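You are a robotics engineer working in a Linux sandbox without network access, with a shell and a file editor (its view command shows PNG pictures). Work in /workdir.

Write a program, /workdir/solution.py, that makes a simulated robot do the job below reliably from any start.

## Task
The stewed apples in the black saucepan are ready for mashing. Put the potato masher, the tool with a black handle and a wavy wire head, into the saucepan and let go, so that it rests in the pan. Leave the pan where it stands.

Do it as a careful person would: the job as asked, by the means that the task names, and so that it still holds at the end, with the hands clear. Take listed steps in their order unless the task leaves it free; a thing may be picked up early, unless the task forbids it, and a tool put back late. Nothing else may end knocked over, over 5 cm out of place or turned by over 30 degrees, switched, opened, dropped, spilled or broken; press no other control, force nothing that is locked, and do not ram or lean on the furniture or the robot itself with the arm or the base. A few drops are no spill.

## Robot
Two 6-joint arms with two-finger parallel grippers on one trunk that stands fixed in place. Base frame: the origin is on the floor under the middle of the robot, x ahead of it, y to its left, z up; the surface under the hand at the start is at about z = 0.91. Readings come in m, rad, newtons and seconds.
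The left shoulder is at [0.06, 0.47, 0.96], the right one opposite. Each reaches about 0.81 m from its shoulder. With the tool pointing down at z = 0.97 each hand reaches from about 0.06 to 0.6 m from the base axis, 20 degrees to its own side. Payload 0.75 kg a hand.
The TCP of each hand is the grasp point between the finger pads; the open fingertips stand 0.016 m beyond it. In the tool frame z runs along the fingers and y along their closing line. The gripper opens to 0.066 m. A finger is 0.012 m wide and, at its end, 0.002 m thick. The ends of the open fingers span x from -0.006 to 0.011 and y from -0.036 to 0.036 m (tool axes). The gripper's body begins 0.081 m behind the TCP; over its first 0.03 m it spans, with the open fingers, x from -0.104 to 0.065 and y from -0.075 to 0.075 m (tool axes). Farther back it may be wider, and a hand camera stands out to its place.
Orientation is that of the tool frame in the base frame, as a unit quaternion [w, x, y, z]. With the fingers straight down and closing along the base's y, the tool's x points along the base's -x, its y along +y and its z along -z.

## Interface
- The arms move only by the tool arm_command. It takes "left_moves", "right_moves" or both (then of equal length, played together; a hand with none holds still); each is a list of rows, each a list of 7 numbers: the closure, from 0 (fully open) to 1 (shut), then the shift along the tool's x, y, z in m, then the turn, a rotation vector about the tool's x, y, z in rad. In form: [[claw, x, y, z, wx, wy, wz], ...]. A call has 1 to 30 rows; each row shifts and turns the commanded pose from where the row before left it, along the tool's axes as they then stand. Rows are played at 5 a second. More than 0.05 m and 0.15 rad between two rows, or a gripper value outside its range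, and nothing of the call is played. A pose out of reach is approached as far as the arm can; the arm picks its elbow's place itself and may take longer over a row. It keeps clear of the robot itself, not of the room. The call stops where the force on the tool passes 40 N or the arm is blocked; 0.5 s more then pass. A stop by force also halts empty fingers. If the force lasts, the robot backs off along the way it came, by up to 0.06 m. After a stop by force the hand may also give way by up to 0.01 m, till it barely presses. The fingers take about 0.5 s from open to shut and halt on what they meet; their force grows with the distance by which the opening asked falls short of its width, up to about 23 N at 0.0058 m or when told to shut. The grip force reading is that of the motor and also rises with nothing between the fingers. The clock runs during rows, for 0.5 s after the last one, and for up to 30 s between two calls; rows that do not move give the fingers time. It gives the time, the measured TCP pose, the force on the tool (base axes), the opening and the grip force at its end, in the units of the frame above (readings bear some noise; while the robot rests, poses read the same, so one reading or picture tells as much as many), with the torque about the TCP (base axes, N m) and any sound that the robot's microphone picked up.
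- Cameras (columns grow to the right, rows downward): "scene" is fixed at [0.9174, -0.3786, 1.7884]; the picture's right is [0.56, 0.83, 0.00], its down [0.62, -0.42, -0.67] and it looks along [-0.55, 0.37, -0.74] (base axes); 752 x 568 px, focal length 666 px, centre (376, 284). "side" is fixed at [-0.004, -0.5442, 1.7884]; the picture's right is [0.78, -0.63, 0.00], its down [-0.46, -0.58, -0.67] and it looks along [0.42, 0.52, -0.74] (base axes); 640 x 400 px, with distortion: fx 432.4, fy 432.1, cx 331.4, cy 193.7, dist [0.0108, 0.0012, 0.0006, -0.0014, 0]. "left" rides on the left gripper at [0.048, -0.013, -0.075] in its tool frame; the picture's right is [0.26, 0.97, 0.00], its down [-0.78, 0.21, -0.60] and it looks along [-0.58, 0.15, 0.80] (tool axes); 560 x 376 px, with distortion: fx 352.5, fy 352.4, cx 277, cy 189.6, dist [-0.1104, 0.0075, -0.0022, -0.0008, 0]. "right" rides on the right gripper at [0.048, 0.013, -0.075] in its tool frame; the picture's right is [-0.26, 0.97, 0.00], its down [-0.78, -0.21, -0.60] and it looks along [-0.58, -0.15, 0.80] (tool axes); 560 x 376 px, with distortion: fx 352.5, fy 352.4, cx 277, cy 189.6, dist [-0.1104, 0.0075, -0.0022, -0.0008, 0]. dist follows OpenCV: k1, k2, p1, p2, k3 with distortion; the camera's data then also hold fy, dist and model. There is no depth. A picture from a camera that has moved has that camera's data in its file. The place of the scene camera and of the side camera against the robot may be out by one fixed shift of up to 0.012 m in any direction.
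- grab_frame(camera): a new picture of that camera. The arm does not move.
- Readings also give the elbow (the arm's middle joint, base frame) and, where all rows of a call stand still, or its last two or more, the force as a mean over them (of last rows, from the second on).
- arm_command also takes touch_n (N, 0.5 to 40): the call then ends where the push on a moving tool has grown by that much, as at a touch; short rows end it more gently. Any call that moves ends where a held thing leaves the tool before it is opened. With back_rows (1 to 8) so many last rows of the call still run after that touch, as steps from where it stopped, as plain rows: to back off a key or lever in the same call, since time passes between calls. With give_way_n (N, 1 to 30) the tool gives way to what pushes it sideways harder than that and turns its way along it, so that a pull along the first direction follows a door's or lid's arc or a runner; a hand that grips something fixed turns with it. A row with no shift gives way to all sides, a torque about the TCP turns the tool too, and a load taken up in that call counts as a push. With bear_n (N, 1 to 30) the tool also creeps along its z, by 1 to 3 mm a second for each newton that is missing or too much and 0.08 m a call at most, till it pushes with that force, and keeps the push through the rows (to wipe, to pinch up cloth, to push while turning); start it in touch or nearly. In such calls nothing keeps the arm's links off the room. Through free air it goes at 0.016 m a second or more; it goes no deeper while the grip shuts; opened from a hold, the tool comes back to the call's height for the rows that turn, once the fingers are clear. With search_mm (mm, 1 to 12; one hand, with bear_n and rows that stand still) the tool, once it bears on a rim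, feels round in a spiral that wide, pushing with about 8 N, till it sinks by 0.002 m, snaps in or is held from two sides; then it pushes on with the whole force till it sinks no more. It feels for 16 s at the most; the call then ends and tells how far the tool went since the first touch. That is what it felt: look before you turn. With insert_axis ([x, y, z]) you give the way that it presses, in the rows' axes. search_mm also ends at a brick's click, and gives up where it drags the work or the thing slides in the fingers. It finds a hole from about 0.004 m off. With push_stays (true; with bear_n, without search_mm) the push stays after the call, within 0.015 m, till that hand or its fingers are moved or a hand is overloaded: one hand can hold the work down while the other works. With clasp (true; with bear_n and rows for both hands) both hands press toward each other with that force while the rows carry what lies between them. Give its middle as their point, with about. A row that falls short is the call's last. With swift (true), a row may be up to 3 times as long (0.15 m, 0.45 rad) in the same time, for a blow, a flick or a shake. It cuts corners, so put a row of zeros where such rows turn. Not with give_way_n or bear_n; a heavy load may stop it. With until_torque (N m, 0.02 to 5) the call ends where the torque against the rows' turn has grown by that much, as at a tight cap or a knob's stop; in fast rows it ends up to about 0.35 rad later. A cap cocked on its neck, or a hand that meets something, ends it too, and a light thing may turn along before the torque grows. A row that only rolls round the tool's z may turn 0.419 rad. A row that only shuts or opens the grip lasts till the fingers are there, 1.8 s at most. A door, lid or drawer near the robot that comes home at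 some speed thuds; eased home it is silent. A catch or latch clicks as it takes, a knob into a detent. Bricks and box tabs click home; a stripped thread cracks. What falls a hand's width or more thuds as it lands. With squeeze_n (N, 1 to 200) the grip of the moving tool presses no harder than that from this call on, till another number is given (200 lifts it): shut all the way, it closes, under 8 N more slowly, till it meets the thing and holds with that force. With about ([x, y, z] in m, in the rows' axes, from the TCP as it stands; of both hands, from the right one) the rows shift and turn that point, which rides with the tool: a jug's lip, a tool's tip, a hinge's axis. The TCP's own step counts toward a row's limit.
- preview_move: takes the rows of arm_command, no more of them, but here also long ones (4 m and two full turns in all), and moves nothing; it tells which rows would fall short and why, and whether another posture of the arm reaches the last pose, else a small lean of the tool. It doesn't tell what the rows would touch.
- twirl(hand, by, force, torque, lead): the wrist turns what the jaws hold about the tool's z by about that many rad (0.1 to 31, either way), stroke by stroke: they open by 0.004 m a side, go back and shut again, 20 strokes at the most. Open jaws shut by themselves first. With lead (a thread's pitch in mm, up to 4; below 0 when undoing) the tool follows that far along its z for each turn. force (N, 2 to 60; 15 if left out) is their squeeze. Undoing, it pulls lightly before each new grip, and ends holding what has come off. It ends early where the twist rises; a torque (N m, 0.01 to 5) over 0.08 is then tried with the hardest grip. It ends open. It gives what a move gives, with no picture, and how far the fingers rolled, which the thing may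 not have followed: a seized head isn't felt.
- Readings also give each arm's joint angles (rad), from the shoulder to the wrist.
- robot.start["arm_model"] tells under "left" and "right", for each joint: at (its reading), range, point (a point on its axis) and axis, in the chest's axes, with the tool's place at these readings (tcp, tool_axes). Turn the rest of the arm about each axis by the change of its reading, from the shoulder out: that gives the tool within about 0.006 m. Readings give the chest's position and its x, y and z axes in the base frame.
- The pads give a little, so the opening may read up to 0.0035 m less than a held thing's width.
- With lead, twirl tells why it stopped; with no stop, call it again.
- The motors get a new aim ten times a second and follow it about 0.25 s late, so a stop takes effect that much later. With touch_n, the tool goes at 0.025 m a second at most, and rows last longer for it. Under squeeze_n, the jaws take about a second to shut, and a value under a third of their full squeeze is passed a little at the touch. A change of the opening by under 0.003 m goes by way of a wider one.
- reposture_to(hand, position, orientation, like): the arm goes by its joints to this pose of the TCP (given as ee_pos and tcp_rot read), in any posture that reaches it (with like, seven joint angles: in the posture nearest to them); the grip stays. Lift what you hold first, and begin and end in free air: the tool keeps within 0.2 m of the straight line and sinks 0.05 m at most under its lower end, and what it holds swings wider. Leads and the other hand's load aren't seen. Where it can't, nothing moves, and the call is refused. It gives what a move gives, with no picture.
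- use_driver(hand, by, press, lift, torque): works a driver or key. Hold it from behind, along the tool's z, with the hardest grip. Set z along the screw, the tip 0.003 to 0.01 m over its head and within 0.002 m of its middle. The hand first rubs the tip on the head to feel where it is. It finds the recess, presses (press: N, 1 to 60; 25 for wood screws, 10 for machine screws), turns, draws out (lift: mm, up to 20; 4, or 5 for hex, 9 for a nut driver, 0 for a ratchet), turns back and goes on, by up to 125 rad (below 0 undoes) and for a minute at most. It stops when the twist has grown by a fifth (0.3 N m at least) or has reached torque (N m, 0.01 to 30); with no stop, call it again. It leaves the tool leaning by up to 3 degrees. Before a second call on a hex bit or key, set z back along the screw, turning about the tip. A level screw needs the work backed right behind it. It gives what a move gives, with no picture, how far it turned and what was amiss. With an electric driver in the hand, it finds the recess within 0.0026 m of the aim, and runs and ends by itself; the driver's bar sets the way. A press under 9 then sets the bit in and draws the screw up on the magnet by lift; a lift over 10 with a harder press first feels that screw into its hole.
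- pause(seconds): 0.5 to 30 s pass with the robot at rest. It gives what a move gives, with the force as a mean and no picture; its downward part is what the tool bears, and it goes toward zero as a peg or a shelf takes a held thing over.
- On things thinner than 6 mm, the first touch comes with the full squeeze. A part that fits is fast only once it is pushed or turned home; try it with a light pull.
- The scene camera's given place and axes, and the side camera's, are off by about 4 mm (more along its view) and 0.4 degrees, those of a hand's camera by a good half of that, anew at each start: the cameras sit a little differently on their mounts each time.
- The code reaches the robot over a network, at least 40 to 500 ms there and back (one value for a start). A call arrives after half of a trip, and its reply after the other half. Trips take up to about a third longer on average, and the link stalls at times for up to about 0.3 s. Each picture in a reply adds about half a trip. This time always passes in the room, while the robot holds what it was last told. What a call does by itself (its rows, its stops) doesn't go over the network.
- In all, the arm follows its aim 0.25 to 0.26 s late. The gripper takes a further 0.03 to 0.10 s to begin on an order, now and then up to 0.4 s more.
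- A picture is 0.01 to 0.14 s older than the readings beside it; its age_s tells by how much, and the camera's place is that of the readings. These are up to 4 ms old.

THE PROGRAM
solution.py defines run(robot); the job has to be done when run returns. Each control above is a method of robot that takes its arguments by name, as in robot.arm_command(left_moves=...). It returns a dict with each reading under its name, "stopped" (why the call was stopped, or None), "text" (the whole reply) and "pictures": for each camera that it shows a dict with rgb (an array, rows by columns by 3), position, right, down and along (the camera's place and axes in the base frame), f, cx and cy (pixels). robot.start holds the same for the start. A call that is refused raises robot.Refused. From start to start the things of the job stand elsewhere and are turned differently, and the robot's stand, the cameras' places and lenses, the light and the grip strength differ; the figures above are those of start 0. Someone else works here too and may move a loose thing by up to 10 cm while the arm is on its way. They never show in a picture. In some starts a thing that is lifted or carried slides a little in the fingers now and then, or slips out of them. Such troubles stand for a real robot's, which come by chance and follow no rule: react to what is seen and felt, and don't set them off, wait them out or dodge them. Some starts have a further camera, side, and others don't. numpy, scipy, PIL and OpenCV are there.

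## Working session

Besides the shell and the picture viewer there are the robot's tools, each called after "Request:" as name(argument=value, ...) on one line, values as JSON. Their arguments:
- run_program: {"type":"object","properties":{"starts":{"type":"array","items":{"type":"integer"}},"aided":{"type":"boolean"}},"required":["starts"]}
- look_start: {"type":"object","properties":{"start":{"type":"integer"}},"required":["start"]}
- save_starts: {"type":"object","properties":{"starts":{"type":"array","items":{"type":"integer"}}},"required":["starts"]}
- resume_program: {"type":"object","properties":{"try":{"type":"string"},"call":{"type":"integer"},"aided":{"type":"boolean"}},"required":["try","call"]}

Start 0 reads:
clock: 0.0
left_ee_pos: [0.3005, 0.4706, 1.1578]
left_tcp_rot: [-0.003, 0.0, 1.0, 0.0]
left_ft_force: [0.2, 0.4, 0.5]
left_torque: [0.02, 0.02, 0.0]
left_gripper_width: 0.0659
left_grip_force: 0.1
left_joint angles: [-0.002, -0.335, 0.0, 1.585, 0.0, 1.901, -0.003]
left_elbow: [0.0169, 0.4701, 1.2629]
right_ee_pos: [0.3004, -0.4704, 1.1586]
right_tcp_rot: [-0.003, 0.003, 1.0, -0.001]
right_ft_force: [0.3, -0.7, -0.6]
right_torque: [-0.03, -0.02, 0.03]
right_gripper_width: 0.0659
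right_grip_force: 0.1
right_joint angles: [0.0, -0.337, 0.0, 1.583, -0.002, 1.901, 0.003]
right_elbow: [0.0171, -0.47, 1.2631]
chest position: [-0.0001, -0.0001, 0.9601]
chest axes: [[1.0, 0.0, 0.0], [0.0, 1.0, 0.0], [0.0, 0.0, 1.0]]
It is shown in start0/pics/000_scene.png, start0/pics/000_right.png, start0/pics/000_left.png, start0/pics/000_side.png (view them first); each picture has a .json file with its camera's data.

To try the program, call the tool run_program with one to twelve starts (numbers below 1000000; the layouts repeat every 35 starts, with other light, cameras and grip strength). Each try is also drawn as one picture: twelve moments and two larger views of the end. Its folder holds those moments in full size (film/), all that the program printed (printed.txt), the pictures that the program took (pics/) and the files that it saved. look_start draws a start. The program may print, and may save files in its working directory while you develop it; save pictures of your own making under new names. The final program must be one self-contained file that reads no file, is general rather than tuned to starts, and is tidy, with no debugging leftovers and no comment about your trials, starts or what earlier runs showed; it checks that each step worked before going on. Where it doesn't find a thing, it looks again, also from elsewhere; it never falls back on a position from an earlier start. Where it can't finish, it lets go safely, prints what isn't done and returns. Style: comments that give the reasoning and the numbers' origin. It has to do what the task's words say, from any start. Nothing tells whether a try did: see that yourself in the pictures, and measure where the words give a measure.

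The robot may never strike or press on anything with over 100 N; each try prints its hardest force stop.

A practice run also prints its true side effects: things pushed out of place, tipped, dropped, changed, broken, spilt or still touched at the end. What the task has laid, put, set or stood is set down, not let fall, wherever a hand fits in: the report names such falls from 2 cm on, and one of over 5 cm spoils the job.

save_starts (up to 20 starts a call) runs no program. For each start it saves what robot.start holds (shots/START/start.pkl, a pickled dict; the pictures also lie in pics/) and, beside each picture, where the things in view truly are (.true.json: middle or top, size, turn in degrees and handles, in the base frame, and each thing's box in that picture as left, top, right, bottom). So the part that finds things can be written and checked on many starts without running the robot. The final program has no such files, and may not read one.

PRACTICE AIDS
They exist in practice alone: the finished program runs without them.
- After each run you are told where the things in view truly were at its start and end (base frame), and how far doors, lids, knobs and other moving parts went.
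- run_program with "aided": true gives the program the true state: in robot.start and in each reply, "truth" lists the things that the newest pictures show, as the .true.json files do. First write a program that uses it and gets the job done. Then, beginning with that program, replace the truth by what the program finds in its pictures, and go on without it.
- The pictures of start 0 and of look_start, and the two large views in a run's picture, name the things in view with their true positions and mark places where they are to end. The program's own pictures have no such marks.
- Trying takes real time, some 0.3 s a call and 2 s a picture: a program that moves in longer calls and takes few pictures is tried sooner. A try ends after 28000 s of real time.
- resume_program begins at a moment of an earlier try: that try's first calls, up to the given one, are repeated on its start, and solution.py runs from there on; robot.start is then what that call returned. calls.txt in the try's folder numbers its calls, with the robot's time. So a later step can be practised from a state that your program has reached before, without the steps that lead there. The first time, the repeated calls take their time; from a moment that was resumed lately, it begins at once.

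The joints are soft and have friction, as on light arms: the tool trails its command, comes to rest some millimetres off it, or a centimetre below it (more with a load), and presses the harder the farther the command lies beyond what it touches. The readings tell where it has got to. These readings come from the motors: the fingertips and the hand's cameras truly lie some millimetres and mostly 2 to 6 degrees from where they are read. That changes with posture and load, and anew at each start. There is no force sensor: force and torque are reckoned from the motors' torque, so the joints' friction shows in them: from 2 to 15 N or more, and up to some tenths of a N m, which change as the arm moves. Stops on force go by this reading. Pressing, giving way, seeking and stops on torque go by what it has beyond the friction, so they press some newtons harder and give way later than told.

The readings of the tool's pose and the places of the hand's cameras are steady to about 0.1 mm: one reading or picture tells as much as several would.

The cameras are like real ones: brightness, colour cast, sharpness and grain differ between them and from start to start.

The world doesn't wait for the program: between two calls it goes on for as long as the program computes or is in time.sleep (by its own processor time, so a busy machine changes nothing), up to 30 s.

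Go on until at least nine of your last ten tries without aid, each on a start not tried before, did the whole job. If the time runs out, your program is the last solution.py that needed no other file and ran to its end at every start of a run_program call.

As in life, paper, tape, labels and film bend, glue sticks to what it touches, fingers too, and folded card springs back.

```bash
cd /workdir; ls -laR . | head -60; for f in start0/pics/*.json; do echo $f; cat $f; echo; done; nproc; python -V; python -c "import cv2,scipy,numpy;print(cv2.__version__,scipy.__version__,numpy.__version__)"; pip list 2>/dev/null
```

```text
.:
total 16
drwxr-xr-x  4 agent agent 4096 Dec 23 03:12 .
drwxr-xr-x 22 root  root  4096 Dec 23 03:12 ..
drwxr-xr-x  2 agent agent 4096 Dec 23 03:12 pics
drwxr-xr-x  3 agent agent 4096 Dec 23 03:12 start0

./pics:
total 8
drwxr-xr-x 2 agent agent 4096 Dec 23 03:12 .
drwxr-xr-x 4 agent agent 4096 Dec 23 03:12 ..

./start0:
total 12
drwxr-xr-x 3 agent agent 4096 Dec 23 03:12 .
drwxr-xr-x 4 agent agent 4096 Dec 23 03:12 ..
drwxr-xr-x 2 agent agent 4096 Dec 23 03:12 pics

./start0/pics:
total 1432
drwxr-xr-x 2 agent agent   4096 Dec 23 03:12 .
drwxr-xr-x 3 agent agent   4096 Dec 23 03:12 ..
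-rw-r--r-- 1 agent agent    275 Jan  1  1970 000_left.json
-rw-r--r-- 1 agent agent 258950 Jan  1  1970 000_left.png
-rw-r--r-- 1 agent agent    279 Jan  1  1970 000_right.json
-rw-r--r-- 1 agent agent 236192 Jan  1  1970 000_right.png
-rw-r--r-- 1 agent agent    198 Jan  1  1970 000_scene.json
-rw-r--r-- 1 agent agent 556402 Jan  1  1970 000_scene.png
-rw-r--r-- 1 agent agent    273 Jan  1  1970 000_side.json
-rw-r--r-- 1 agent agent 381542 Jan  1  1970 000_side.png
start0/pics/000_left.json
{"position": [0.2533, 0.4577, 1.2339], "right": [-0.2558, 0.9667, 0.002], "down": [0.7792, 0.205, 0.5924], "along": [0.5723, 0.153, -0.8057], "f": 352.5, "cx": 277.0, "cy": 189.6, "fy": 352.4, "dist": [-0.1104, 0.0075, -0.0022, -0.0008, 0], "model": "radial", "age_s": 0.019}
start0/pics/000_right.json
{"position": [0.2536, -0.4581, 1.234], "right": [0.2607, 0.9654, -0.0012], "down": [0.7766, -0.209, 0.5944], "along": [0.5735, -0.1559, -0.8042], "f": 352.5, "cx": 277.0, "cy": 189.6, "fy": 352.4, "dist": [-0.1104, 0.0075, -0.0022, -0.0008, 0], "model": "radial", "age_s": 0.028}
start0/pics/000_scene.json
{"position": [0.9174, -0.3786, 1.7884], "right": [0.5585, 0.8295, 0.0], "down": [0.6178, -0.4159, -0.6673], "along": [-0.5536, 0.3727, -0.7448], "f": 665.9, "cx": 376.0, "cy": 284.0, "age_s": 0.022}
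start0/pics/000_side.json
{"position": [-0.004, -0.5442, 1.7884], "right": [0.78, -0.6257, 0.0], "down": [-0.4645, -0.5791, -0.67], "along": [0.4192, 0.5226, -0.7424], "f": 432.4, "cx": 331.4, "cy": 193.7, "fy": 432.1, "dist": [0.0108, 0.0012, 0.0006, -0.0014, 0], "model": "radial", "age_s": 0.027}
2
Python 3.13.15
4.12.0 1.16.1 2.3.5
```

View /workdir/start0/pics/000_scene.png

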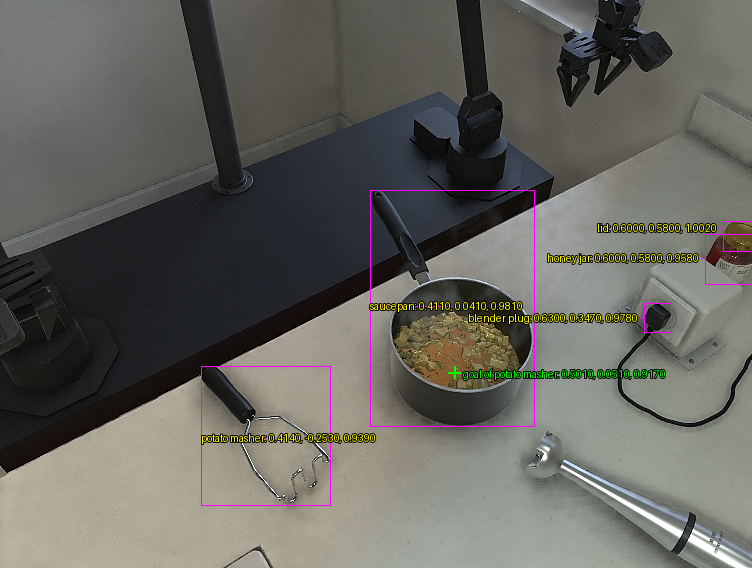

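View /workdir/start0/pics/000_side.png

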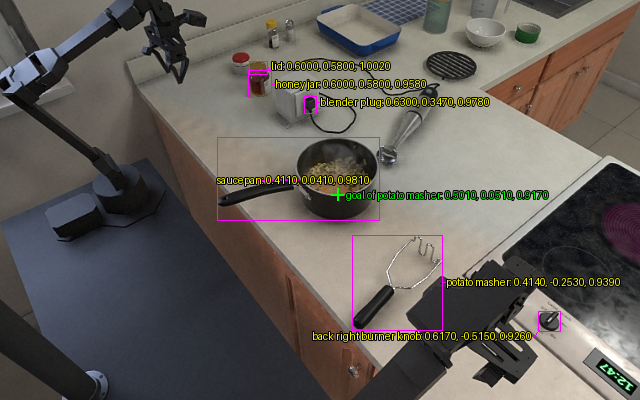

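View /workdir/start0/pics/000_left.png

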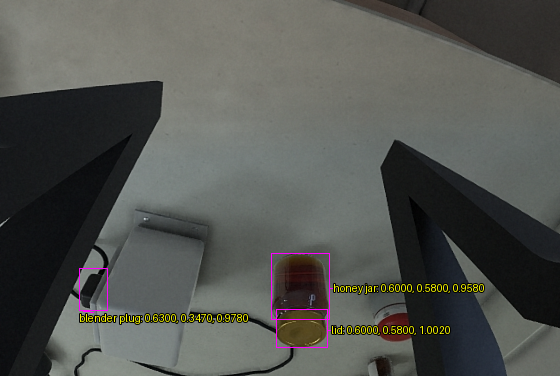

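View /workdir/start0/pics/000_right.png

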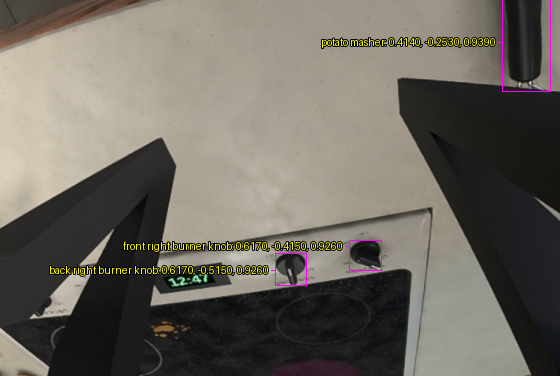

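Request:
save_starts(starts=[0,1,2,3,4,5,6,7,8,9,10,11,12,13,14,15,16,17,18,19])

```text
shots/0: start.pkl, pics/000_scene.true.json, pics/000_right.true.json, pics/000_left.true.json, pics/000_side.true.json
shots/1: start.pkl, pics/000_scene.true.json, pics/000_right.true.json, pics/000_left.true.json, pics/000_side.true.json
shots/2: start.pkl, pics/000_scene.true.json, pics/000_right.true.json, pics/000_left.true.json, pics/000_side.true.json
shots/3: start.pkl, pics/000_scene.true.json, pics/000_right.true.json, pics/000_left.true.json, pics/000_side.true.json
shots/4: start.pkl, pics/000_scene.true.json, pics/000_right.true.json, pics/000_left.true.json, pics/000_side.true.json
shots/5: start.pkl, pics/000_scene.true.json, pics/000_right.true.json, pics/000_left.true.json, pics/000_side.true.json
shots/6: start.pkl, pics/000_scene.true.json, pics/000_right.true.json, pics/000_left.true.json, pics/000_side.true.json
shots/7: start.pkl, pics/000_scene.true.json, pics/000_right.true.json, pics/000_left.true.json, pics/000_side.true.json
shots/8: start.pkl, pics/000_scene.true.json, pics/000_right.true.json, pics/000_left.true.json, pics/000_side.true.json
shots/9: start.pkl, pics/000_scene.true.json, pics/000_right.true.json, pics/000_left.true.json, pics/000_side.true.json
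shots/10: start.pkl, pics/000_scene.true.json, pics/000_right.true.json, pics/000_left.true.json, pics/000_side.true.json
shots/11: start.pkl, pics/000_scene.true.json, pics/000_right.true.json, pics/000_left.true.json, pics/000_side.true.json
shots/12: start.pkl, pics/000_scene.true.json, pics/000_right.true.json, pics/000_left.true.json, pics/000_side.true.json
shots/13: start.pkl, pics/000_scene.true.json, pics/000_right.true.json, pics/000_left.true.json, pics/000_side.true.json
shots/14: start.pkl, pics/000_scene.true.json, pics/000_right.true.json, pics/000_left.true.json, pics/000_side.true.json
shots/15: start.pkl, pics/000_scene.true.json, pics/000_right.true.json, pics/000_left.true.json, pics/000_side.true.json
shots/16: start.pkl, pics/000_scene.true.json, pics/000_right.true.json, pics/000_left.true.json, pics/000_side.true.json
shots/17: start.pkl, pics/000_scene.true.json, pics/000_right.true.json, pics/000_left.true.json, pics/000_side.true.json
shots/18: start.pkl, pics/000_scene.true.json, pics/000_right.true.json, pics/000_left.true.json, pics/000_side.true.json
shots/19: start.pkl, pics/000_scene.true.json, pics/000_right.true.json, pics/000_left.true.json, pics/000_side.true.json
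```

```bash
cd /workdir; ls -R shots/0 shots/1; cat shots/0/pics/000_scene.true.json; echo; cat shots/0/pics/000_side.true.json; python -c "
import pickle
s=pickle.load(open('shots/0/start.pkl','rb'))
for k,v in s.items():
    if k=='pictures':
        for c,p in v.items(): print(c,{a:(b.shape if a=='rgb' else b) for a,b in p.items()})
    else: print(k,repr(v))
"
```

```text
shots/0:
pics
start.pkl

shots/0/pics:
000_left.json
000_left.png
000_left.true.json
000_right.json
000_right.png
000_right.true.json
000_scene.json
000_scene.png
000_scene.true.json
000_side.json
000_side.png
000_side.true.json

shots/1:
pics
start.pkl

shots/1/pics:
000_left.json
000_left.png
000_left.true.json
000_right.json
000_right.png
000_right.true.json
000_scene.json
000_scene.png
000_scene.true.json
000_side.json
000_side.png
000_side.true.json
{"time_s": 0.0, "things": [{"name": "potato masher", "centre": [0.414, -0.253, 0.939], "size": [0.092, 0.255, 0.065], "yaw": 98.0, "tilt": 1, "foot_top_z": [0.905, 0.974], "box": [201, 366, 330, 505]}, {"name": "saucepan", "centre": [0.411, 0.041, 0.981], "size": [0.227, 0.388, 0.142], "yaw": -78.0, "tilt": 0, "foot_top_z": [0.91, 1.052], "handles": [[0.304, 0.085, 1.034]], "box": [370, 190, 534, 426]}, {"name": "lid", "centre": [0.6, 0.58, 1.002], "size": [0.06, 0.059, 0.014], "yaw": 90.0, "tilt": 0, "foot_top_z": [0.995, 1.009], "box": [723, 221, 752, 251]}, {"name": "honey jar", "centre": [0.6, 0.58, 0.958], "size": [0.07, 0.07, 0.096], "yaw": 90.0, "tilt": 0, "foot_top_z": [0.91, 1.006], "box": [705, 234, 752, 284]}, {"name": "back right burner knob", "centre": [0.617, -0.515, 0.926], "handles": [[0.617, -0.515, 0.934]], "moves": "turns", "axis": [0.0, 0.0, 1.0], "pivot": [0.617, -0.515, 0.92], "now": 0.0, "shut_open": [0.0, 245.0]}, {"name":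 "blender plug", "centre": [0.63, 0.347, 0.978], "size": [0.03, 0.047, 0.043], "yaw": 0.0, "tilt": 90, "foot_top_z": [0.955, 1.002], "box": [644, 303, 671, 332]}, {"name": "front right burner knob", "centre": [0.617, -0.415, 0.926], "handles": [[0.617, -0.415, 0.934]], "moves": "turns", "axis": [0.0, 0.0, 1.0], "pivot": [0.617, -0.415, 0.92], "now": 230.0, "shut_open": [0.0, 245.0]}]}
{"time_s": 0.0, "things": [{"name": "potato masher", "centre": [0.414, -0.253, 0.939], "size": [0.092, 0.255, 0.065], "yaw": 98.0, "tilt": 1, "foot_top_z": [0.905, 0.974], "box": [352, 235, 442, 330]}, {"name": "saucepan", "centre": [0.411, 0.041, 0.981], "size": [0.227, 0.388, 0.142], "yaw": -78.0, "tilt": 0, "foot_top_z": [0.91, 1.052], "handles": [[0.304, 0.085, 1.034]], "box": [217, 137, 379, 220]}, {"name": "lid", "centre": [0.6, 0.58, 1.002], "size": [0.06, 0.059, 0.014], "yaw": 90.0, "tilt": 0, "foot_top_z": [0.995, 1.009], "box": [249, 61, 267, 74]}, {"name": "honey jar", "centre": [0.6, 0.58, 0.958], "size": [0.07, 0.07, 0.096], "yaw": 90.0, "tilt": 0, "foot_top_z": [0.91, 1.006], "box": [248, 70, 271, 97]}, {"name": "back right burner knob", "centre": [0.617, -0.515, 0.926], "handles": [[0.617, -0.515, 0.934]], "moves": "turns", "axis": [0.0, 0.0, 1.0], "pivot": [0.617, -0.515, 0.92], "now": 0.0, "shut_open": [0.0, 245.0], "box": [538, 311, 560, 331]}, {"name": "blender plug", "centre": [0.63, 0.347, 0.978], "size": [0.03, 0.047, 0.043], "yaw": 0.0, "tilt": 90, "foot_top_z": [0.955, 1.002], "box": [304, 96, 316, 113]}, {"name": "front right burner knob", "centre": [0.617, -0.415, 0.926], "handles": [[0.617, -0.415, 0.934]], "moves": "turns", "axis": [0.0, 0.0, 1.0], "pivot": [0.617, -0.415, 0.92], "now": 230.0, "shut_open": [0.0, 245.0]}]}stopped None
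text 'clock: 0.0\nleft_ee_pos: [0.3005, 0.4706, 1.1578]\nleft_tcp_rot: [-0.003, 0.0, 1.0, 0.0]\nleft_ft_force: [0.2, 0.4, 0.5]\nleft_torque: [0.02, 0.02, 0.0]\nleft_gripper_width: 0.0659\nleft_grip_force: 0.1\nleft_joint angles: [-0.002, -0.335, 0.0, 1.585, 0.0, 1.901, -0.003]\nleft_elbow: [0.0169, 0.4701, 1.2629]\nright_ee_pos: [0.3004, -0.4704, 1.1586]\nright_tcp_rot: [-0.003, 0.003, 1.0, -0.001]\nright_ft_force: [0.3, -0.7, -0.6]\nright_torque: [-0.03, -0.02, 0.03]\nright_gripper_width: 0.0659\nright_grip_force: 0.1\nright_joint angles: [0.0, -0.337, 0.0, 1.583, -0.002, 1.901, 0.003]\nright_elbow: [0.0171, -0.47, 1.2631]\nchest position: [-0.0001, -0.0001, 0.9601]\nchest axes: [[1.0, 0.0, 0.0], [0.0, 1.0, 0.0], [0.0, 0.0, 1.0]]'
clock 0.0
left_ee_pos [0.3005, 0.4706, 1.1578]
left_tcp_rot [-0.003, 0.0, 1.0, 0.0]
left_ft_force [0.2, 0.4, 0.5]
left_torque [0.02, 0.02, 0.0]
left_gripper_width 0.0659
left_grip_force 0.1
left_joint angles [-0.002, -0.335, 0.0, 1.585, 0.0, 1.901, -0.003]
left_elbow [0.0169, 0.4701, 1.2629]
right_ee_pos [0.3004, -0.4704, 1.1586]
right_tcp_rot [-0.003, 0.003, 1.0, -0.001]
right_ft_force [0.3, -0.7, -0.6]
right_torque [-0.03, -0.02, 0.03]
right_gripper_width 0.0659
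right_grip_force 0.1
right_joint angles [0.0, -0.337, 0.0, 1.583, -0.002, 1.901, 0.003]
right_elbow [0.0171, -0.47, 1.2631]
chest position [-0.0001, -0.0001, 0.9601]
chest axes [[1.0, 0.0, 0.0], [0.0, 1.0, 0.0], [0.0, 0.0, 1.0]]
scene {'position': array([ 0.9174, -0.3786,  1.7884]), 'right': array([0.5585, 0.8295, 0.    ]), 'down': array([ 0.6178, -0.4159, -0.6673]), 'along': array([-0.5536,  0.3727, -0.7448]), 'f': 665.9, 'cx': 376.0, 'cy': 284.0, 'age_s': 0.022, 'rgb': (568, 752, 3)}
right {'position': array([ 0.2536, -0.4581,  1.234 ]), 'right': array([ 0.2607,  0.9654, -0.0012]), 'down': array([ 0.7766, -0.209 ,  0.5944]), 'along': array([ 0.5735, -0.1559, -0.8042]), 'f': 352.5, 'cx': 277.0, 'cy': 189.6, 'fy': 352.4, 'dist': array([-0.1104,  0.0075, -0.0022, -0.0008,  0.    ]), 'model': 'radial', 'age_s': 0.028, 'rgb': (376, 560, 3)}
left {'position': array([0.2533, 0.4577, 1.2339]), 'right': array([-0.2558,  0.9667,  0.002 ]), 'down': array([0.7792, 0.205 , 0.5924]), 'along': array([ 0.5723,  0.153 , -0.8057]), 'f': 352.5, 'cx': 277.0, 'cy': 189.6, 'fy': 352.4, 'dist': array([-0.1104,  0.0075, -0.0022, -0.0008,  0.    ]), 'model': 'radial', 'age_s': 0.019, 'rgb': (376, 560, 3)}
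side {'position': array([-0.004 , -0.5442,  1.7884]), 'right': array([ 0.78  , -0.6257,  0.    ]), 'down': array([-0.4645, -0.5791, -0.67  ]), 'along': array([ 0.4192,  0.5226, -0.7424]), 'f': 432.4, 'cx': 331.4, 'cy': 193.7, 'fy': 432.1, 'dist': array([ 0.0108,  0.0012,  0.0006, -0.0014,  0.    ]), 'model': 'radial', 'age_s': 0.027, 'rgb': (400, 640, 3)}
arm_model {'left': {'at': [-0.00227, -0.3358, 0.0, 1.58511, 0.00035, 1.89997, -0.00314], 'range': [[-3.05433, 3.05433], [-1.81514, 1.22173], [0.0, 0.0], [0.03491, 3.10669], [-3.05433, 3.05433], [-1.8326, 2.19911], [-3.05433, 3.05433]], 'point': [[0.06, 0.47, -0.048], [0.06, 0.47, 0.0], [0.06, 0.47, 0.0], [0.0174, 0.4699, 0.3029], [0.2071, 0.4703, 0.3661], [0.302, 0.4705, 0.3977], [0.3012, 0.4705, 0.2929]], 'axis': [[0.0, 0.0, -1.0], [-0.0022, 1.0, 0.0], [0.0, 0.0, 0.0], [-0.0022, 1.0, 0.0], [-0.9487, -0.0021, -0.3161], [-0.0021, 1.0, -0.0003], [0.0075, 0.0004, 1.0]], 'slides': [False, False, False, False, False, False, False], 'tcp': [0.3006, 0.4705, 0.1979], 'tool_axes': [[-1.0, 0.0002, 0.0067], [0.0002, 1.0, -0.0004], [-0.0067, -0.0004, -1.0]]}, 'right': {'at': [-0.00052, -0.33667, 0.0, 1.58336, -0.00122, 1.90031, 0.00297], 'range': [[-3.05433, 3.05433], [-1.81514, 1.22173], [0.0, 0.0], [0.03491, 3.10669], [-3.05433, 3.05433], [-1.8326, 2.19911], [-3.05433, 3.05433]], 'point': [[0.06, -0.47, -0.0481], [0.06, -0.47, 0.0], [0.06, -0.47, 0.0], [0.0171, -0.47, 0.3028], [0.2067, -0.4701, 0.3665], [0.3015, -0.4701, 0.3984], [0.3009, -0.4703, 0.2936]], 'axis': [[0.0, 0.0, 1.0], [0.0006, 1.0, 0.0], [0.0, 0.0, 0.0], [0.0006, 1.0, 0.0], [0.9479, -0.0006, 0.3185], [0.001, 1.0, -0.0012], [-0.0054, -0.0012, -1.0]], 'slides': [False, False, False, False, False, False, False], 'tcp': [0.3005, -0.4704, 0.1986], 'tool_axes': [[-1.0, 0.0047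, 0.0046], [0.0047, 1.0, -0.0012], [-0.0046, -0.0012, -1.0]]}}
```

Request:
save_starts(starts=[20,21,22,23,24,25,26,27,28,29,30,31,32,33,34,35,36,37,38,39])

```text
shots/20: start.pkl, pics/000_scene.true.json, pics/000_right.true.json, pics/000_left.true.json, pics/000_side.true.json
shots/21: start.pkl, pics/000_scene.true.json, pics/000_right.true.json, pics/000_left.true.json, pics/000_side.true.json
shots/22: start.pkl, pics/000_scene.true.json, pics/000_right.true.json, pics/000_left.true.json, pics/000_side.true.json
shots/23: start.pkl, pics/000_scene.true.json, pics/000_right.true.json, pics/000_left.true.json, pics/000_side.true.json
shots/24: start.pkl, pics/000_scene.true.json, pics/000_right.true.json, pics/000_left.true.json, pics/000_side.true.json
shots/25: start.pkl, pics/000_scene.true.json, pics/000_right.true.json, pics/000_left.true.json, pics/000_side.true.json
shots/26: start.pkl, pics/000_scene.true.json, pics/000_right.true.json, pics/000_left.true.json, pics/000_side.true.json
shots/27: start.pkl, pics/000_scene.true.json, pics/000_right.true.json, pics/000_left.true.json, pics/000_side.true.json
shots/28: start.pkl, pics/000_scene.true.json, pics/000_right.true.json, pics/000_left.true.json, pics/000_side.true.json
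shots/29: start.pkl, pics/000_scene.true.json, pics/000_right.true.json, pics/000_left.true.json, pics/000_side.true.json
shots/30: start.pkl, pics/000_scene.true.json, pics/000_right.true.json, pics/000_left.true.json, pics/000_side.true.json
shots/31: start.pkl, pics/000_scene.true.json, pics/000_right.true.json, pics/000_left.true.json, pics/000_side.true.json
shots/32: start.pkl, pics/000_scene.true.json, pics/000_right.true.json, pics/000_left.true.json, pics/000_side.true.json
shots/33: start.pkl, pics/000_scene.true.json, pics/000_right.true.json, pics/000_left.true.json, pics/000_side.true.json
shots/34: start.pkl, pics/000_scene.true.json, pics/000_right.true.json, pics/000_left.true.json, pics/000_side.true.json
shots/35: start.pkl, pics/000_scene.true.json, pics/000_right.true.json, pics/000_left.true.json, pics/000_side.true.json
shots/36: start.pkl, pics/000_scene.true.json, pics/000_right.true.json, pics/000_left.true.json, pics/000_side.true.json
shots/37: start.pkl, pics/000_scene.true.json, pics/000_right.true.json, pics/000_left.true.json, pics/000_side.true.json
shots/38: start.pkl, pics/000_scene.true.json, pics/000_right.true.json, pics/000_left.true.json, pics/000_side.true.json
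shots/39: start.pkl, pics/000_scene.true.json, pics/000_right.true.json, pics/000_left.true.json, pics/000_side.true.json
```

```bash
cd /workdir; cat > mont.py <<'E'
import sys,cv2,numpy as np
def mont(ims,cols,w,h,out,labels=None):
    rows=(len(ims)+cols-1)//cols
    M=np.zeros((rows*h,cols*w,3),np.uint8)
    for i,im in enumerate(ims):
        if im is None: continue
        s=min(w/im.shape[1],h/im.shape[0])
        r=cv2.resize(im,(int(im.shape[1]*s),int(im.shape[0]*s)),interpolation=cv2.INTER_AREA if s<1 else cv2.INTER_CUBIC)
        if r.ndim==2: r=cv2.cvtColor(r,cv2.COLOR_GRAY2BGR)
        if labels: cv2.putText(r,str(labels[i]),(4,18),0,0.6,(0,255,255),2)
        y,x=divmod(i,cols); M[y*h:y*h+r.shape[0],x*w:x*w+r.shape[1]]=r
    cv2.imwrite(out,M)
E
mkdir -p v; python -c "
from mont import *
import json,pickle,os
for k in range(4):
    ids=list(range(k*9,k*9+9))
    mont([cv2.imread(f'shots/{i}/pics/000_scene.png') for i in ids],3,600,440,f'v/m{k}.png',ids)
for i in range(40):
    s=pickle.load(open(f'shots/{i}/start.pkl','rb'))
    T={}
    for c in s['pictures']:
        for t in json.load(open(f'shots/{i}/pics/000_{c}.true.json'))['things']: T[t['name']]=t
    m=T.get('potato masher');p=T.get('saucepan')
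    c=s['pictures']['scene']
    print(i,m['centre'],m['size'],m['yaw'],m['tilt'],m['foot_top_z'],'|',p['centre'],p['size'],p['yaw'],p['foot_top_z'],p['handles'],'side' in s['pictures'],c['position'],c['rgb'].shape[:2],c['f'],s['left_ee_pos'],[n for n in T if n not in('potato masher','saucepan','lid','honey jar','blender plug') and 'knob' not in n])
"
```

```text
0 [0.414, -0.253, 0.939] [0.092, 0.255, 0.065] 98.0 1 [0.905, 0.974] | [0.411, 0.041, 0.981] [0.227, 0.388, 0.142] -78.0 [0.91, 1.052] [[0.304, 0.085, 1.034]] True [ 0.9174 -0.3786  1.7884] (568, 752) 665.9 [0.3005, 0.4706, 1.1578] []
1 [0.456, -0.162, 0.939] [0.092, 0.255, 0.065] 121.0 1 [0.905, 0.974] | [0.456, 0.166, 0.981] [0.227, 0.388, 0.142] -92.0 [0.91, 1.052] [[0.364, 0.236, 1.034]] True [0.9295 0.2248 1.8832] (568, 752) 659.7 [0.3004, 0.4702, 1.1581] []
2 [0.593, -0.186, 0.939] [0.092, 0.255, 0.065] 65.0 1 [0.905, 0.974] | [0.468, 0.067, 0.981] [0.227, 0.388, 0.142] -84.0 [0.91, 1.052] [[0.367, 0.121, 1.034]] True [ 1.5149 -0.1758  1.926 ] (568, 752) 780.3 [0.3005, 0.4702, 1.1577] []
3 [0.588, -0.143, 0.939] [0.092, 0.255, 0.065] -95.0 1 [0.905, 0.974] | [0.41, 0.087, 0.981] [0.227, 0.388, 0.142] -105.0 [0.91, 1.052] [[0.336, 0.175, 1.034]] True [ 0.9669 -0.1884  1.9098] (568, 752) 659.1 [0.3006, 0.4703, 1.1577] []
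4 [0.565, -0.127, 0.939] [0.092, 0.255, 0.065] -114.0 1 [0.905, 0.974] | [0.59, 0.1, 0.981] [0.227, 0.388, 0.142] 90.0 [0.91, 1.052] [[0.685, 0.034, 1.034]] True [ 1.2151 -0.1835  1.7879] (568, 752) 728.5 [0.3006, 0.47, 1.1578] []
5 [0.722, -0.186, 0.941] [0.092, 0.255, 0.065] -140.0 0 [0.909, 0.974] | [0.407, 0.115, 0.981] [0.227, 0.388, 0.142] -92.0 [0.91, 1.052] [[0.315, 0.184, 1.034]] True [1.3183 0.106  1.6748] (568, 752) 699.1 [0.3006, 0.4697, 1.1582] []
6 [0.412, -0.117, 0.939] [0.092, 0.255, 0.065] 81.0 1 [0.905, 0.974] | [0.405, 0.093, 0.981] [0.227, 0.388, 0.142] -87.0 [0.91, 1.052] [[0.307, 0.154, 1.034]] True [1.1029 0.0298 1.6853] (568, 752) 621.2 [0.3008, 0.4699, 1.1577] []
7 [0.52, -0.081, 0.939] [0.092, 0.255, 0.065] 116.0 1 [0.905, 0.974] | [0.492, 0.161, 0.981] [0.227, 0.388, 0.142] -91.0 [0.91, 1.052] [[0.398, 0.228, 1.034]] True [1.124  0.0128 1.8108] (568, 752) 676.8 [0.3005, 0.4704, 1.1578] []
8 [0.418, -0.238, 0.939] [0.092, 0.255, 0.065] 145.0 1 [0.905, 0.974] | [0.404, 0.051, 0.981] [0.227, 0.388, 0.142] -85.0 [0.91, 1.052] [[0.304, 0.107, 1.034]] True [ 0.9839 -0.3852  1.7225] (568, 752) 680.2 [0.3005, 0.4703, 1.1579] []
9 [0.52, -0.107, 0.939] [0.092, 0.255, 0.065] 115.0 1 [0.905, 0.974] | [0.503, 0.15, 0.981] [0.227, 0.388, 0.142] -84.0 [0.91, 1.052] [[0.402, 0.205, 1.034]] True [1.1234 0.1054 1.82  ] (568, 752) 680.7 [0.3006, 0.4699, 1.1581] []
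10 [0.529, -0.134, 0.939] [0.092, 0.255, 0.065] -94.0 1 [0.905, 0.974] | [0.397, 0.182, 0.981] [0.227, 0.388, 0.142] -173.0 [0.91, 1.052] [[0.451, 0.284, 1.034]] True [0.9644 0.0703 1.8808] (568, 752) 641.0 [0.3004, 0.4707, 1.1584] []
11 [0.519, -0.082, 0.939] [0.092, 0.255, 0.065] -50.0 1 [0.905, 0.974] | [0.418, 0.219, 0.981] [0.227, 0.388, 0.142] -120.0 [0.91, 1.052] [[0.368, 0.323, 1.034]] True [1.2159 0.0406 1.5951] (568, 752) 653.8 [0.3005, 0.4697, 1.1581] []
12 [0.588, -0.214, 0.939] [0.092, 0.255, 0.065] -101.0 1 [0.905, 0.974] | [0.432, 0.111, 0.981] [0.227, 0.388, 0.142] -179.0 [0.91, 1.052] [[0.497, 0.207, 1.034]] True [1.0767 0.5129 1.6169] (568, 752) 624.0 [0.3006, 0.4703, 1.158] []
13 [0.379, -0.223, 0.939] [0.092, 0.255, 0.065] 79.0 1 [0.905, 0.974] | [0.392, 0.127, 0.981] [0.227, 0.388, 0.142] -156.0 [0.91, 1.052] [[0.412, 0.241, 1.034]] True [ 0.8546 -0.2362  1.862 ] (568, 752) 632.0 [0.3001, 0.4704, 1.1574] []
14 [0.384, -0.294, 0.939] [0.092, 0.255, 0.065] 124.0 1 [0.905, 0.974] | [0.417, 0.075, 0.981] [0.227, 0.388, 0.142] -107.0 [0.91, 1.052] [[0.345, 0.165, 1.034]] True [ 1.3266 -0.2042  1.9573] (568, 752) 780.3 [0.3005, 0.4701, 1.1581] []
15 [0.383, -0.226, 0.939] [0.092, 0.255, 0.065] 114.0 1 [0.905, 0.974] | [0.416, 0.124, 0.981] [0.227, 0.388, 0.142] -168.0 [0.91, 1.052] [[0.46, 0.231, 1.034]] True [0.8896 0.1394 1.8644] (568, 752) 610.5 [0.3005, 0.4697, 1.1586] []
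16 [0.627, -0.212, 0.939] [0.092, 0.255, 0.065] -85.0 1 [0.905, 0.974] | [0.409, 0.19, 0.981] [0.227, 0.388, 0.142] -138.0 [0.91, 1.052] [[0.394, 0.305, 1.034]] True [1.1602 0.2438 1.7504] (568, 752) 683.0 [0.3005, 0.4698, 1.1578] []
17 [0.453, -0.263, 0.939] [0.092, 0.255, 0.065] 89.0 1 [0.905, 0.974] | [0.477, -0.014, 0.981] [0.227, 0.388, 0.142] -104.0 [0.91, 1.052] [[0.4, 0.072, 1.034]] True [0.954  0.1056 1.9114] (568, 752) 650.9 [0.3003, 0.4707, 1.1575] []
18 [0.619, -0.183, 0.939] [0.092, 0.255, 0.065] -80.0 1 [0.905, 0.974] | [0.309, 0.139, 0.981] [0.227, 0.388, 0.142] -82.0 [0.91, 1.052] [[0.206, 0.19, 1.034]] True [ 0.9597 -0.0144  1.9102] (568, 752) 593.7 [0.3006, 0.47, 1.1577] []
19 [0.45, -0.252, 0.94] [0.092, 0.255, 0.065] 89.0 5 [0.9, 0.979] | [0.381, 0.023, 0.981] [0.227, 0.388, 0.142] 0.0 [0.91, 1.052] [[0.315, -0.072, 1.034]] True [ 1.1316 -0.1953  1.609 ] (568, 752) 633.8 [0.3, 0.4697, 1.1576] []
20 [0.614, -0.168, 0.939] [0.092, 0.255, 0.065] -89.0 1 [0.905, 0.974] | [0.399, 0.085, 0.981] [0.227, 0.388, 0.142] -92.0 [0.91, 1.052] [[0.306, 0.153, 1.034]] True [ 1.1547 -0.2057  1.7586] (568, 752) 651.9 [0.3006, 0.4696, 1.1583] []
21 [0.447, -0.183, 0.939] [0.092, 0.255, 0.065] 75.0 1 [0.905, 0.974] | [0.432, 0.169, 0.981] [0.227, 0.388, 0.142] -168.0 [0.91, 1.052] [[0.477, 0.276, 1.034]] True [0.8842 0.5992 1.6151] (568, 752) 707.4 [0.3003, 0.4702, 1.1578] []
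22 [0.572, -0.135, 0.939] [0.092, 0.255, 0.065] 67.0 1 [0.905, 0.974] | [0.408, 0.142, 0.981] [0.227, 0.388, 0.142] -83.0 [0.91, 1.052] [[0.307, 0.196, 1.034]] True [ 1.0135 -0.5415  1.6685] (568, 752) 628.5 [0.3001, 0.4704, 1.158] []
23 [0.579, -0.151, 0.939] [0.092, 0.255, 0.065] -80.0 1 [0.905, 0.974] | [0.472, 0.208, 0.981] [0.227, 0.388, 0.142] -160.0 [0.91, 1.052] [[0.502, 0.32, 1.034]] True [ 0.7523 -0.6266  1.8036] (568, 752) 634.6 [0.3005, 0.4701, 1.1576] []
24 [0.665, -0.158, 0.939] [0.092, 0.255, 0.065] -77.0 1 [0.905, 0.974] | [0.398, -0.026, 0.981] [0.227, 0.388, 0.142] 2.0 [0.91, 1.052] [[0.336, -0.123, 1.034]] True [1.0377 0.0179 1.9152] (568, 752) 598.5 [0.3007, 0.47, 1.1582] []
25 [0.551, -0.225, 0.939] [0.092, 0.255, 0.065] -79.0 1 [0.905, 0.974] | [0.423, 0.162, 0.981] [0.227, 0.388, 0.142] -119.0 [0.91, 1.052] [[0.372, 0.266, 1.034]] True [ 0.9896 -0.0763  1.8956] (568, 752) 648.6 [0.3001, 0.4702, 1.1584] []
26 [0.368, -0.126, 0.939] [0.092, 0.255, 0.065] 148.0 1 [0.905, 0.974] | [0.42, 0.207, 0.981] [0.227, 0.388, 0.142] -68.0 [0.91, 1.052] [[0.307, 0.232, 1.034]] True [ 1.0196 -0.35    1.6914] (568, 752) 652.2 [0.3003, 0.47, 1.1581] []
27 [0.396, -0.192, 0.939] [0.092, 0.255, 0.065] 107.0 1 [0.905, 0.974] | [0.382, 0.192, 0.981] [0.227, 0.388, 0.142] 167.0 [0.91, 1.052] [[0.467, 0.27, 1.034]] True [ 0.7913 -0.3015  1.8715] (568, 752) 616.6 [0.3003, 0.4704, 1.1574] []
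28 [0.479, -0.114, 0.939] [0.092, 0.255, 0.065] 140.0 1 [0.905, 0.974] | [0.416, 0.227, 0.981] [0.227, 0.388, 0.142] -111.0 [0.91, 1.052] [[0.352, 0.323, 1.034]] True [ 0.9364 -0.0301  1.9141] (568, 752) 634.3 [0.3, 0.4702, 1.1582] []
29 [0.545, -0.207, 0.939] [0.092, 0.255, 0.065] 167.0 1 [0.905, 0.974] | [0.447, 0.152, 0.981] [0.227, 0.388, 0.142] -173.0 [0.91, 1.052] [[0.5, 0.254, 1.034]] True [0.9725 0.0245 1.8895] (568, 752) 639.2 [0.3005, 0.4698, 1.1581] []
30 [0.468, -0.282, 0.939] [0.092, 0.255, 0.065] 123.0 1 [0.905, 0.974] | [0.434, 0.017, 0.981] [0.227, 0.388, 0.142] -71.0 [0.91, 1.052] [[0.323, 0.047, 1.034]] True [ 1.0295 -0.3666  1.7449] (568, 752) 665.1 [0.3, 0.4699, 1.1584] []
31 [0.403, -0.213, 0.939] [0.092, 0.255, 0.065] 167.0 1 [0.905, 0.974] | [0.416, 0.131, 0.981] [0.227, 0.388, 0.142] -71.0 [0.91, 1.052] [[0.305, 0.163, 1.034]] True [ 0.4213 -0.5406  1.8986] (568, 752) 587.3 [0.3, 0.4699, 1.158] []
32 [0.931, -0.211, 0.939] [0.092, 0.255, 0.065] -75.0 1 [0.905, 0.974] | [0.455, -0.066, 0.981] [0.227, 0.388, 0.142] -66.0 [0.91, 1.052] [[0.341, -0.045, 1.034]] True [1.508  0.5279 2.0668] (568, 752) 780.3 [0.3, 0.4703, 1.1581] []
33 [0.507, -0.193, 0.939] [0.092, 0.255, 0.065] 77.0 1 [0.905, 0.974] | [0.415, 0.12, 0.981] [0.227, 0.388, 0.142] -124.0 [0.91, 1.052] [[0.373, 0.227, 1.034]] True [0.9367 0.3606 1.8151] (568, 752) 684.0 [0.2999, 0.4702, 1.1584] []
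34 [0.53, -0.249, 0.939] [0.092, 0.255, 0.065] 90.0 1 [0.905, 0.974] | [0.399, 0.055, 0.981] [0.227, 0.388, 0.142] -91.0 [0.91, 1.052] [[0.306, 0.123, 1.034]] True [ 1.1937 -0.1608  1.6333] (568, 752) 666.4 [0.3004, 0.47, 1.1575] []
35 [0.414, -0.253, 0.939] [0.092, 0.255, 0.065] 98.0 1 [0.905, 0.974] | [0.411, 0.041, 0.981] [0.227, 0.388, 0.142] -78.0 [0.91, 1.052] [[0.304, 0.085, 1.034]] True [ 1.1628 -0.6478  1.9038] (568, 752) 780.3 [0.3005, 0.4706, 1.1578] []
36 [0.456, -0.162, 0.939] [0.092, 0.255, 0.065] 121.0 1 [0.905, 0.974] | [0.456, 0.166, 0.981] [0.227, 0.388, 0.142] -92.0 [0.91, 1.052] [[0.364, 0.236, 1.034]] True [ 0.8554 -0.6261  1.6628] (568, 752) 665.7 [0.3007, 0.4704, 1.1581] []
37 [0.593, -0.186, 0.939] [0.092, 0.255, 0.065] 65.0 1 [0.905, 0.974] | [0.468, 0.067, 0.981] [0.227, 0.388, 0.142] -84.0 [0.91, 1.052] [[0.367, 0.121, 1.034]] True [ 1.132  -0.0489  1.8478] (568, 752) 689.5 [0.3005, 0.4699, 1.1576] []
38 [0.588, -0.143, 0.939] [0.092, 0.255, 0.065] -95.0 1 [0.905, 0.974] | [0.41, 0.087, 0.981] [0.227, 0.388, 0.142] -105.0 [0.91, 1.052] [[0.336, 0.175, 1.034]] True [ 1.1561 -0.0454  1.7619] (568, 752) 673.2 [0.3004, 0.4704, 1.158] []
39 [0.565, -0.127, 0.939] [0.092, 0.255, 0.065] -114.0 1 [0.905, 0.974] | [0.59, 0.1, 0.981] [0.227, 0.388, 0.142] 90.0 [0.91, 1.052] [[0.685, 0.034, 1.034]] True [ 1.0077 -0.5464  1.7737] (568, 752) 676.5 [0.3006, 0.47, 1.1578] []
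```

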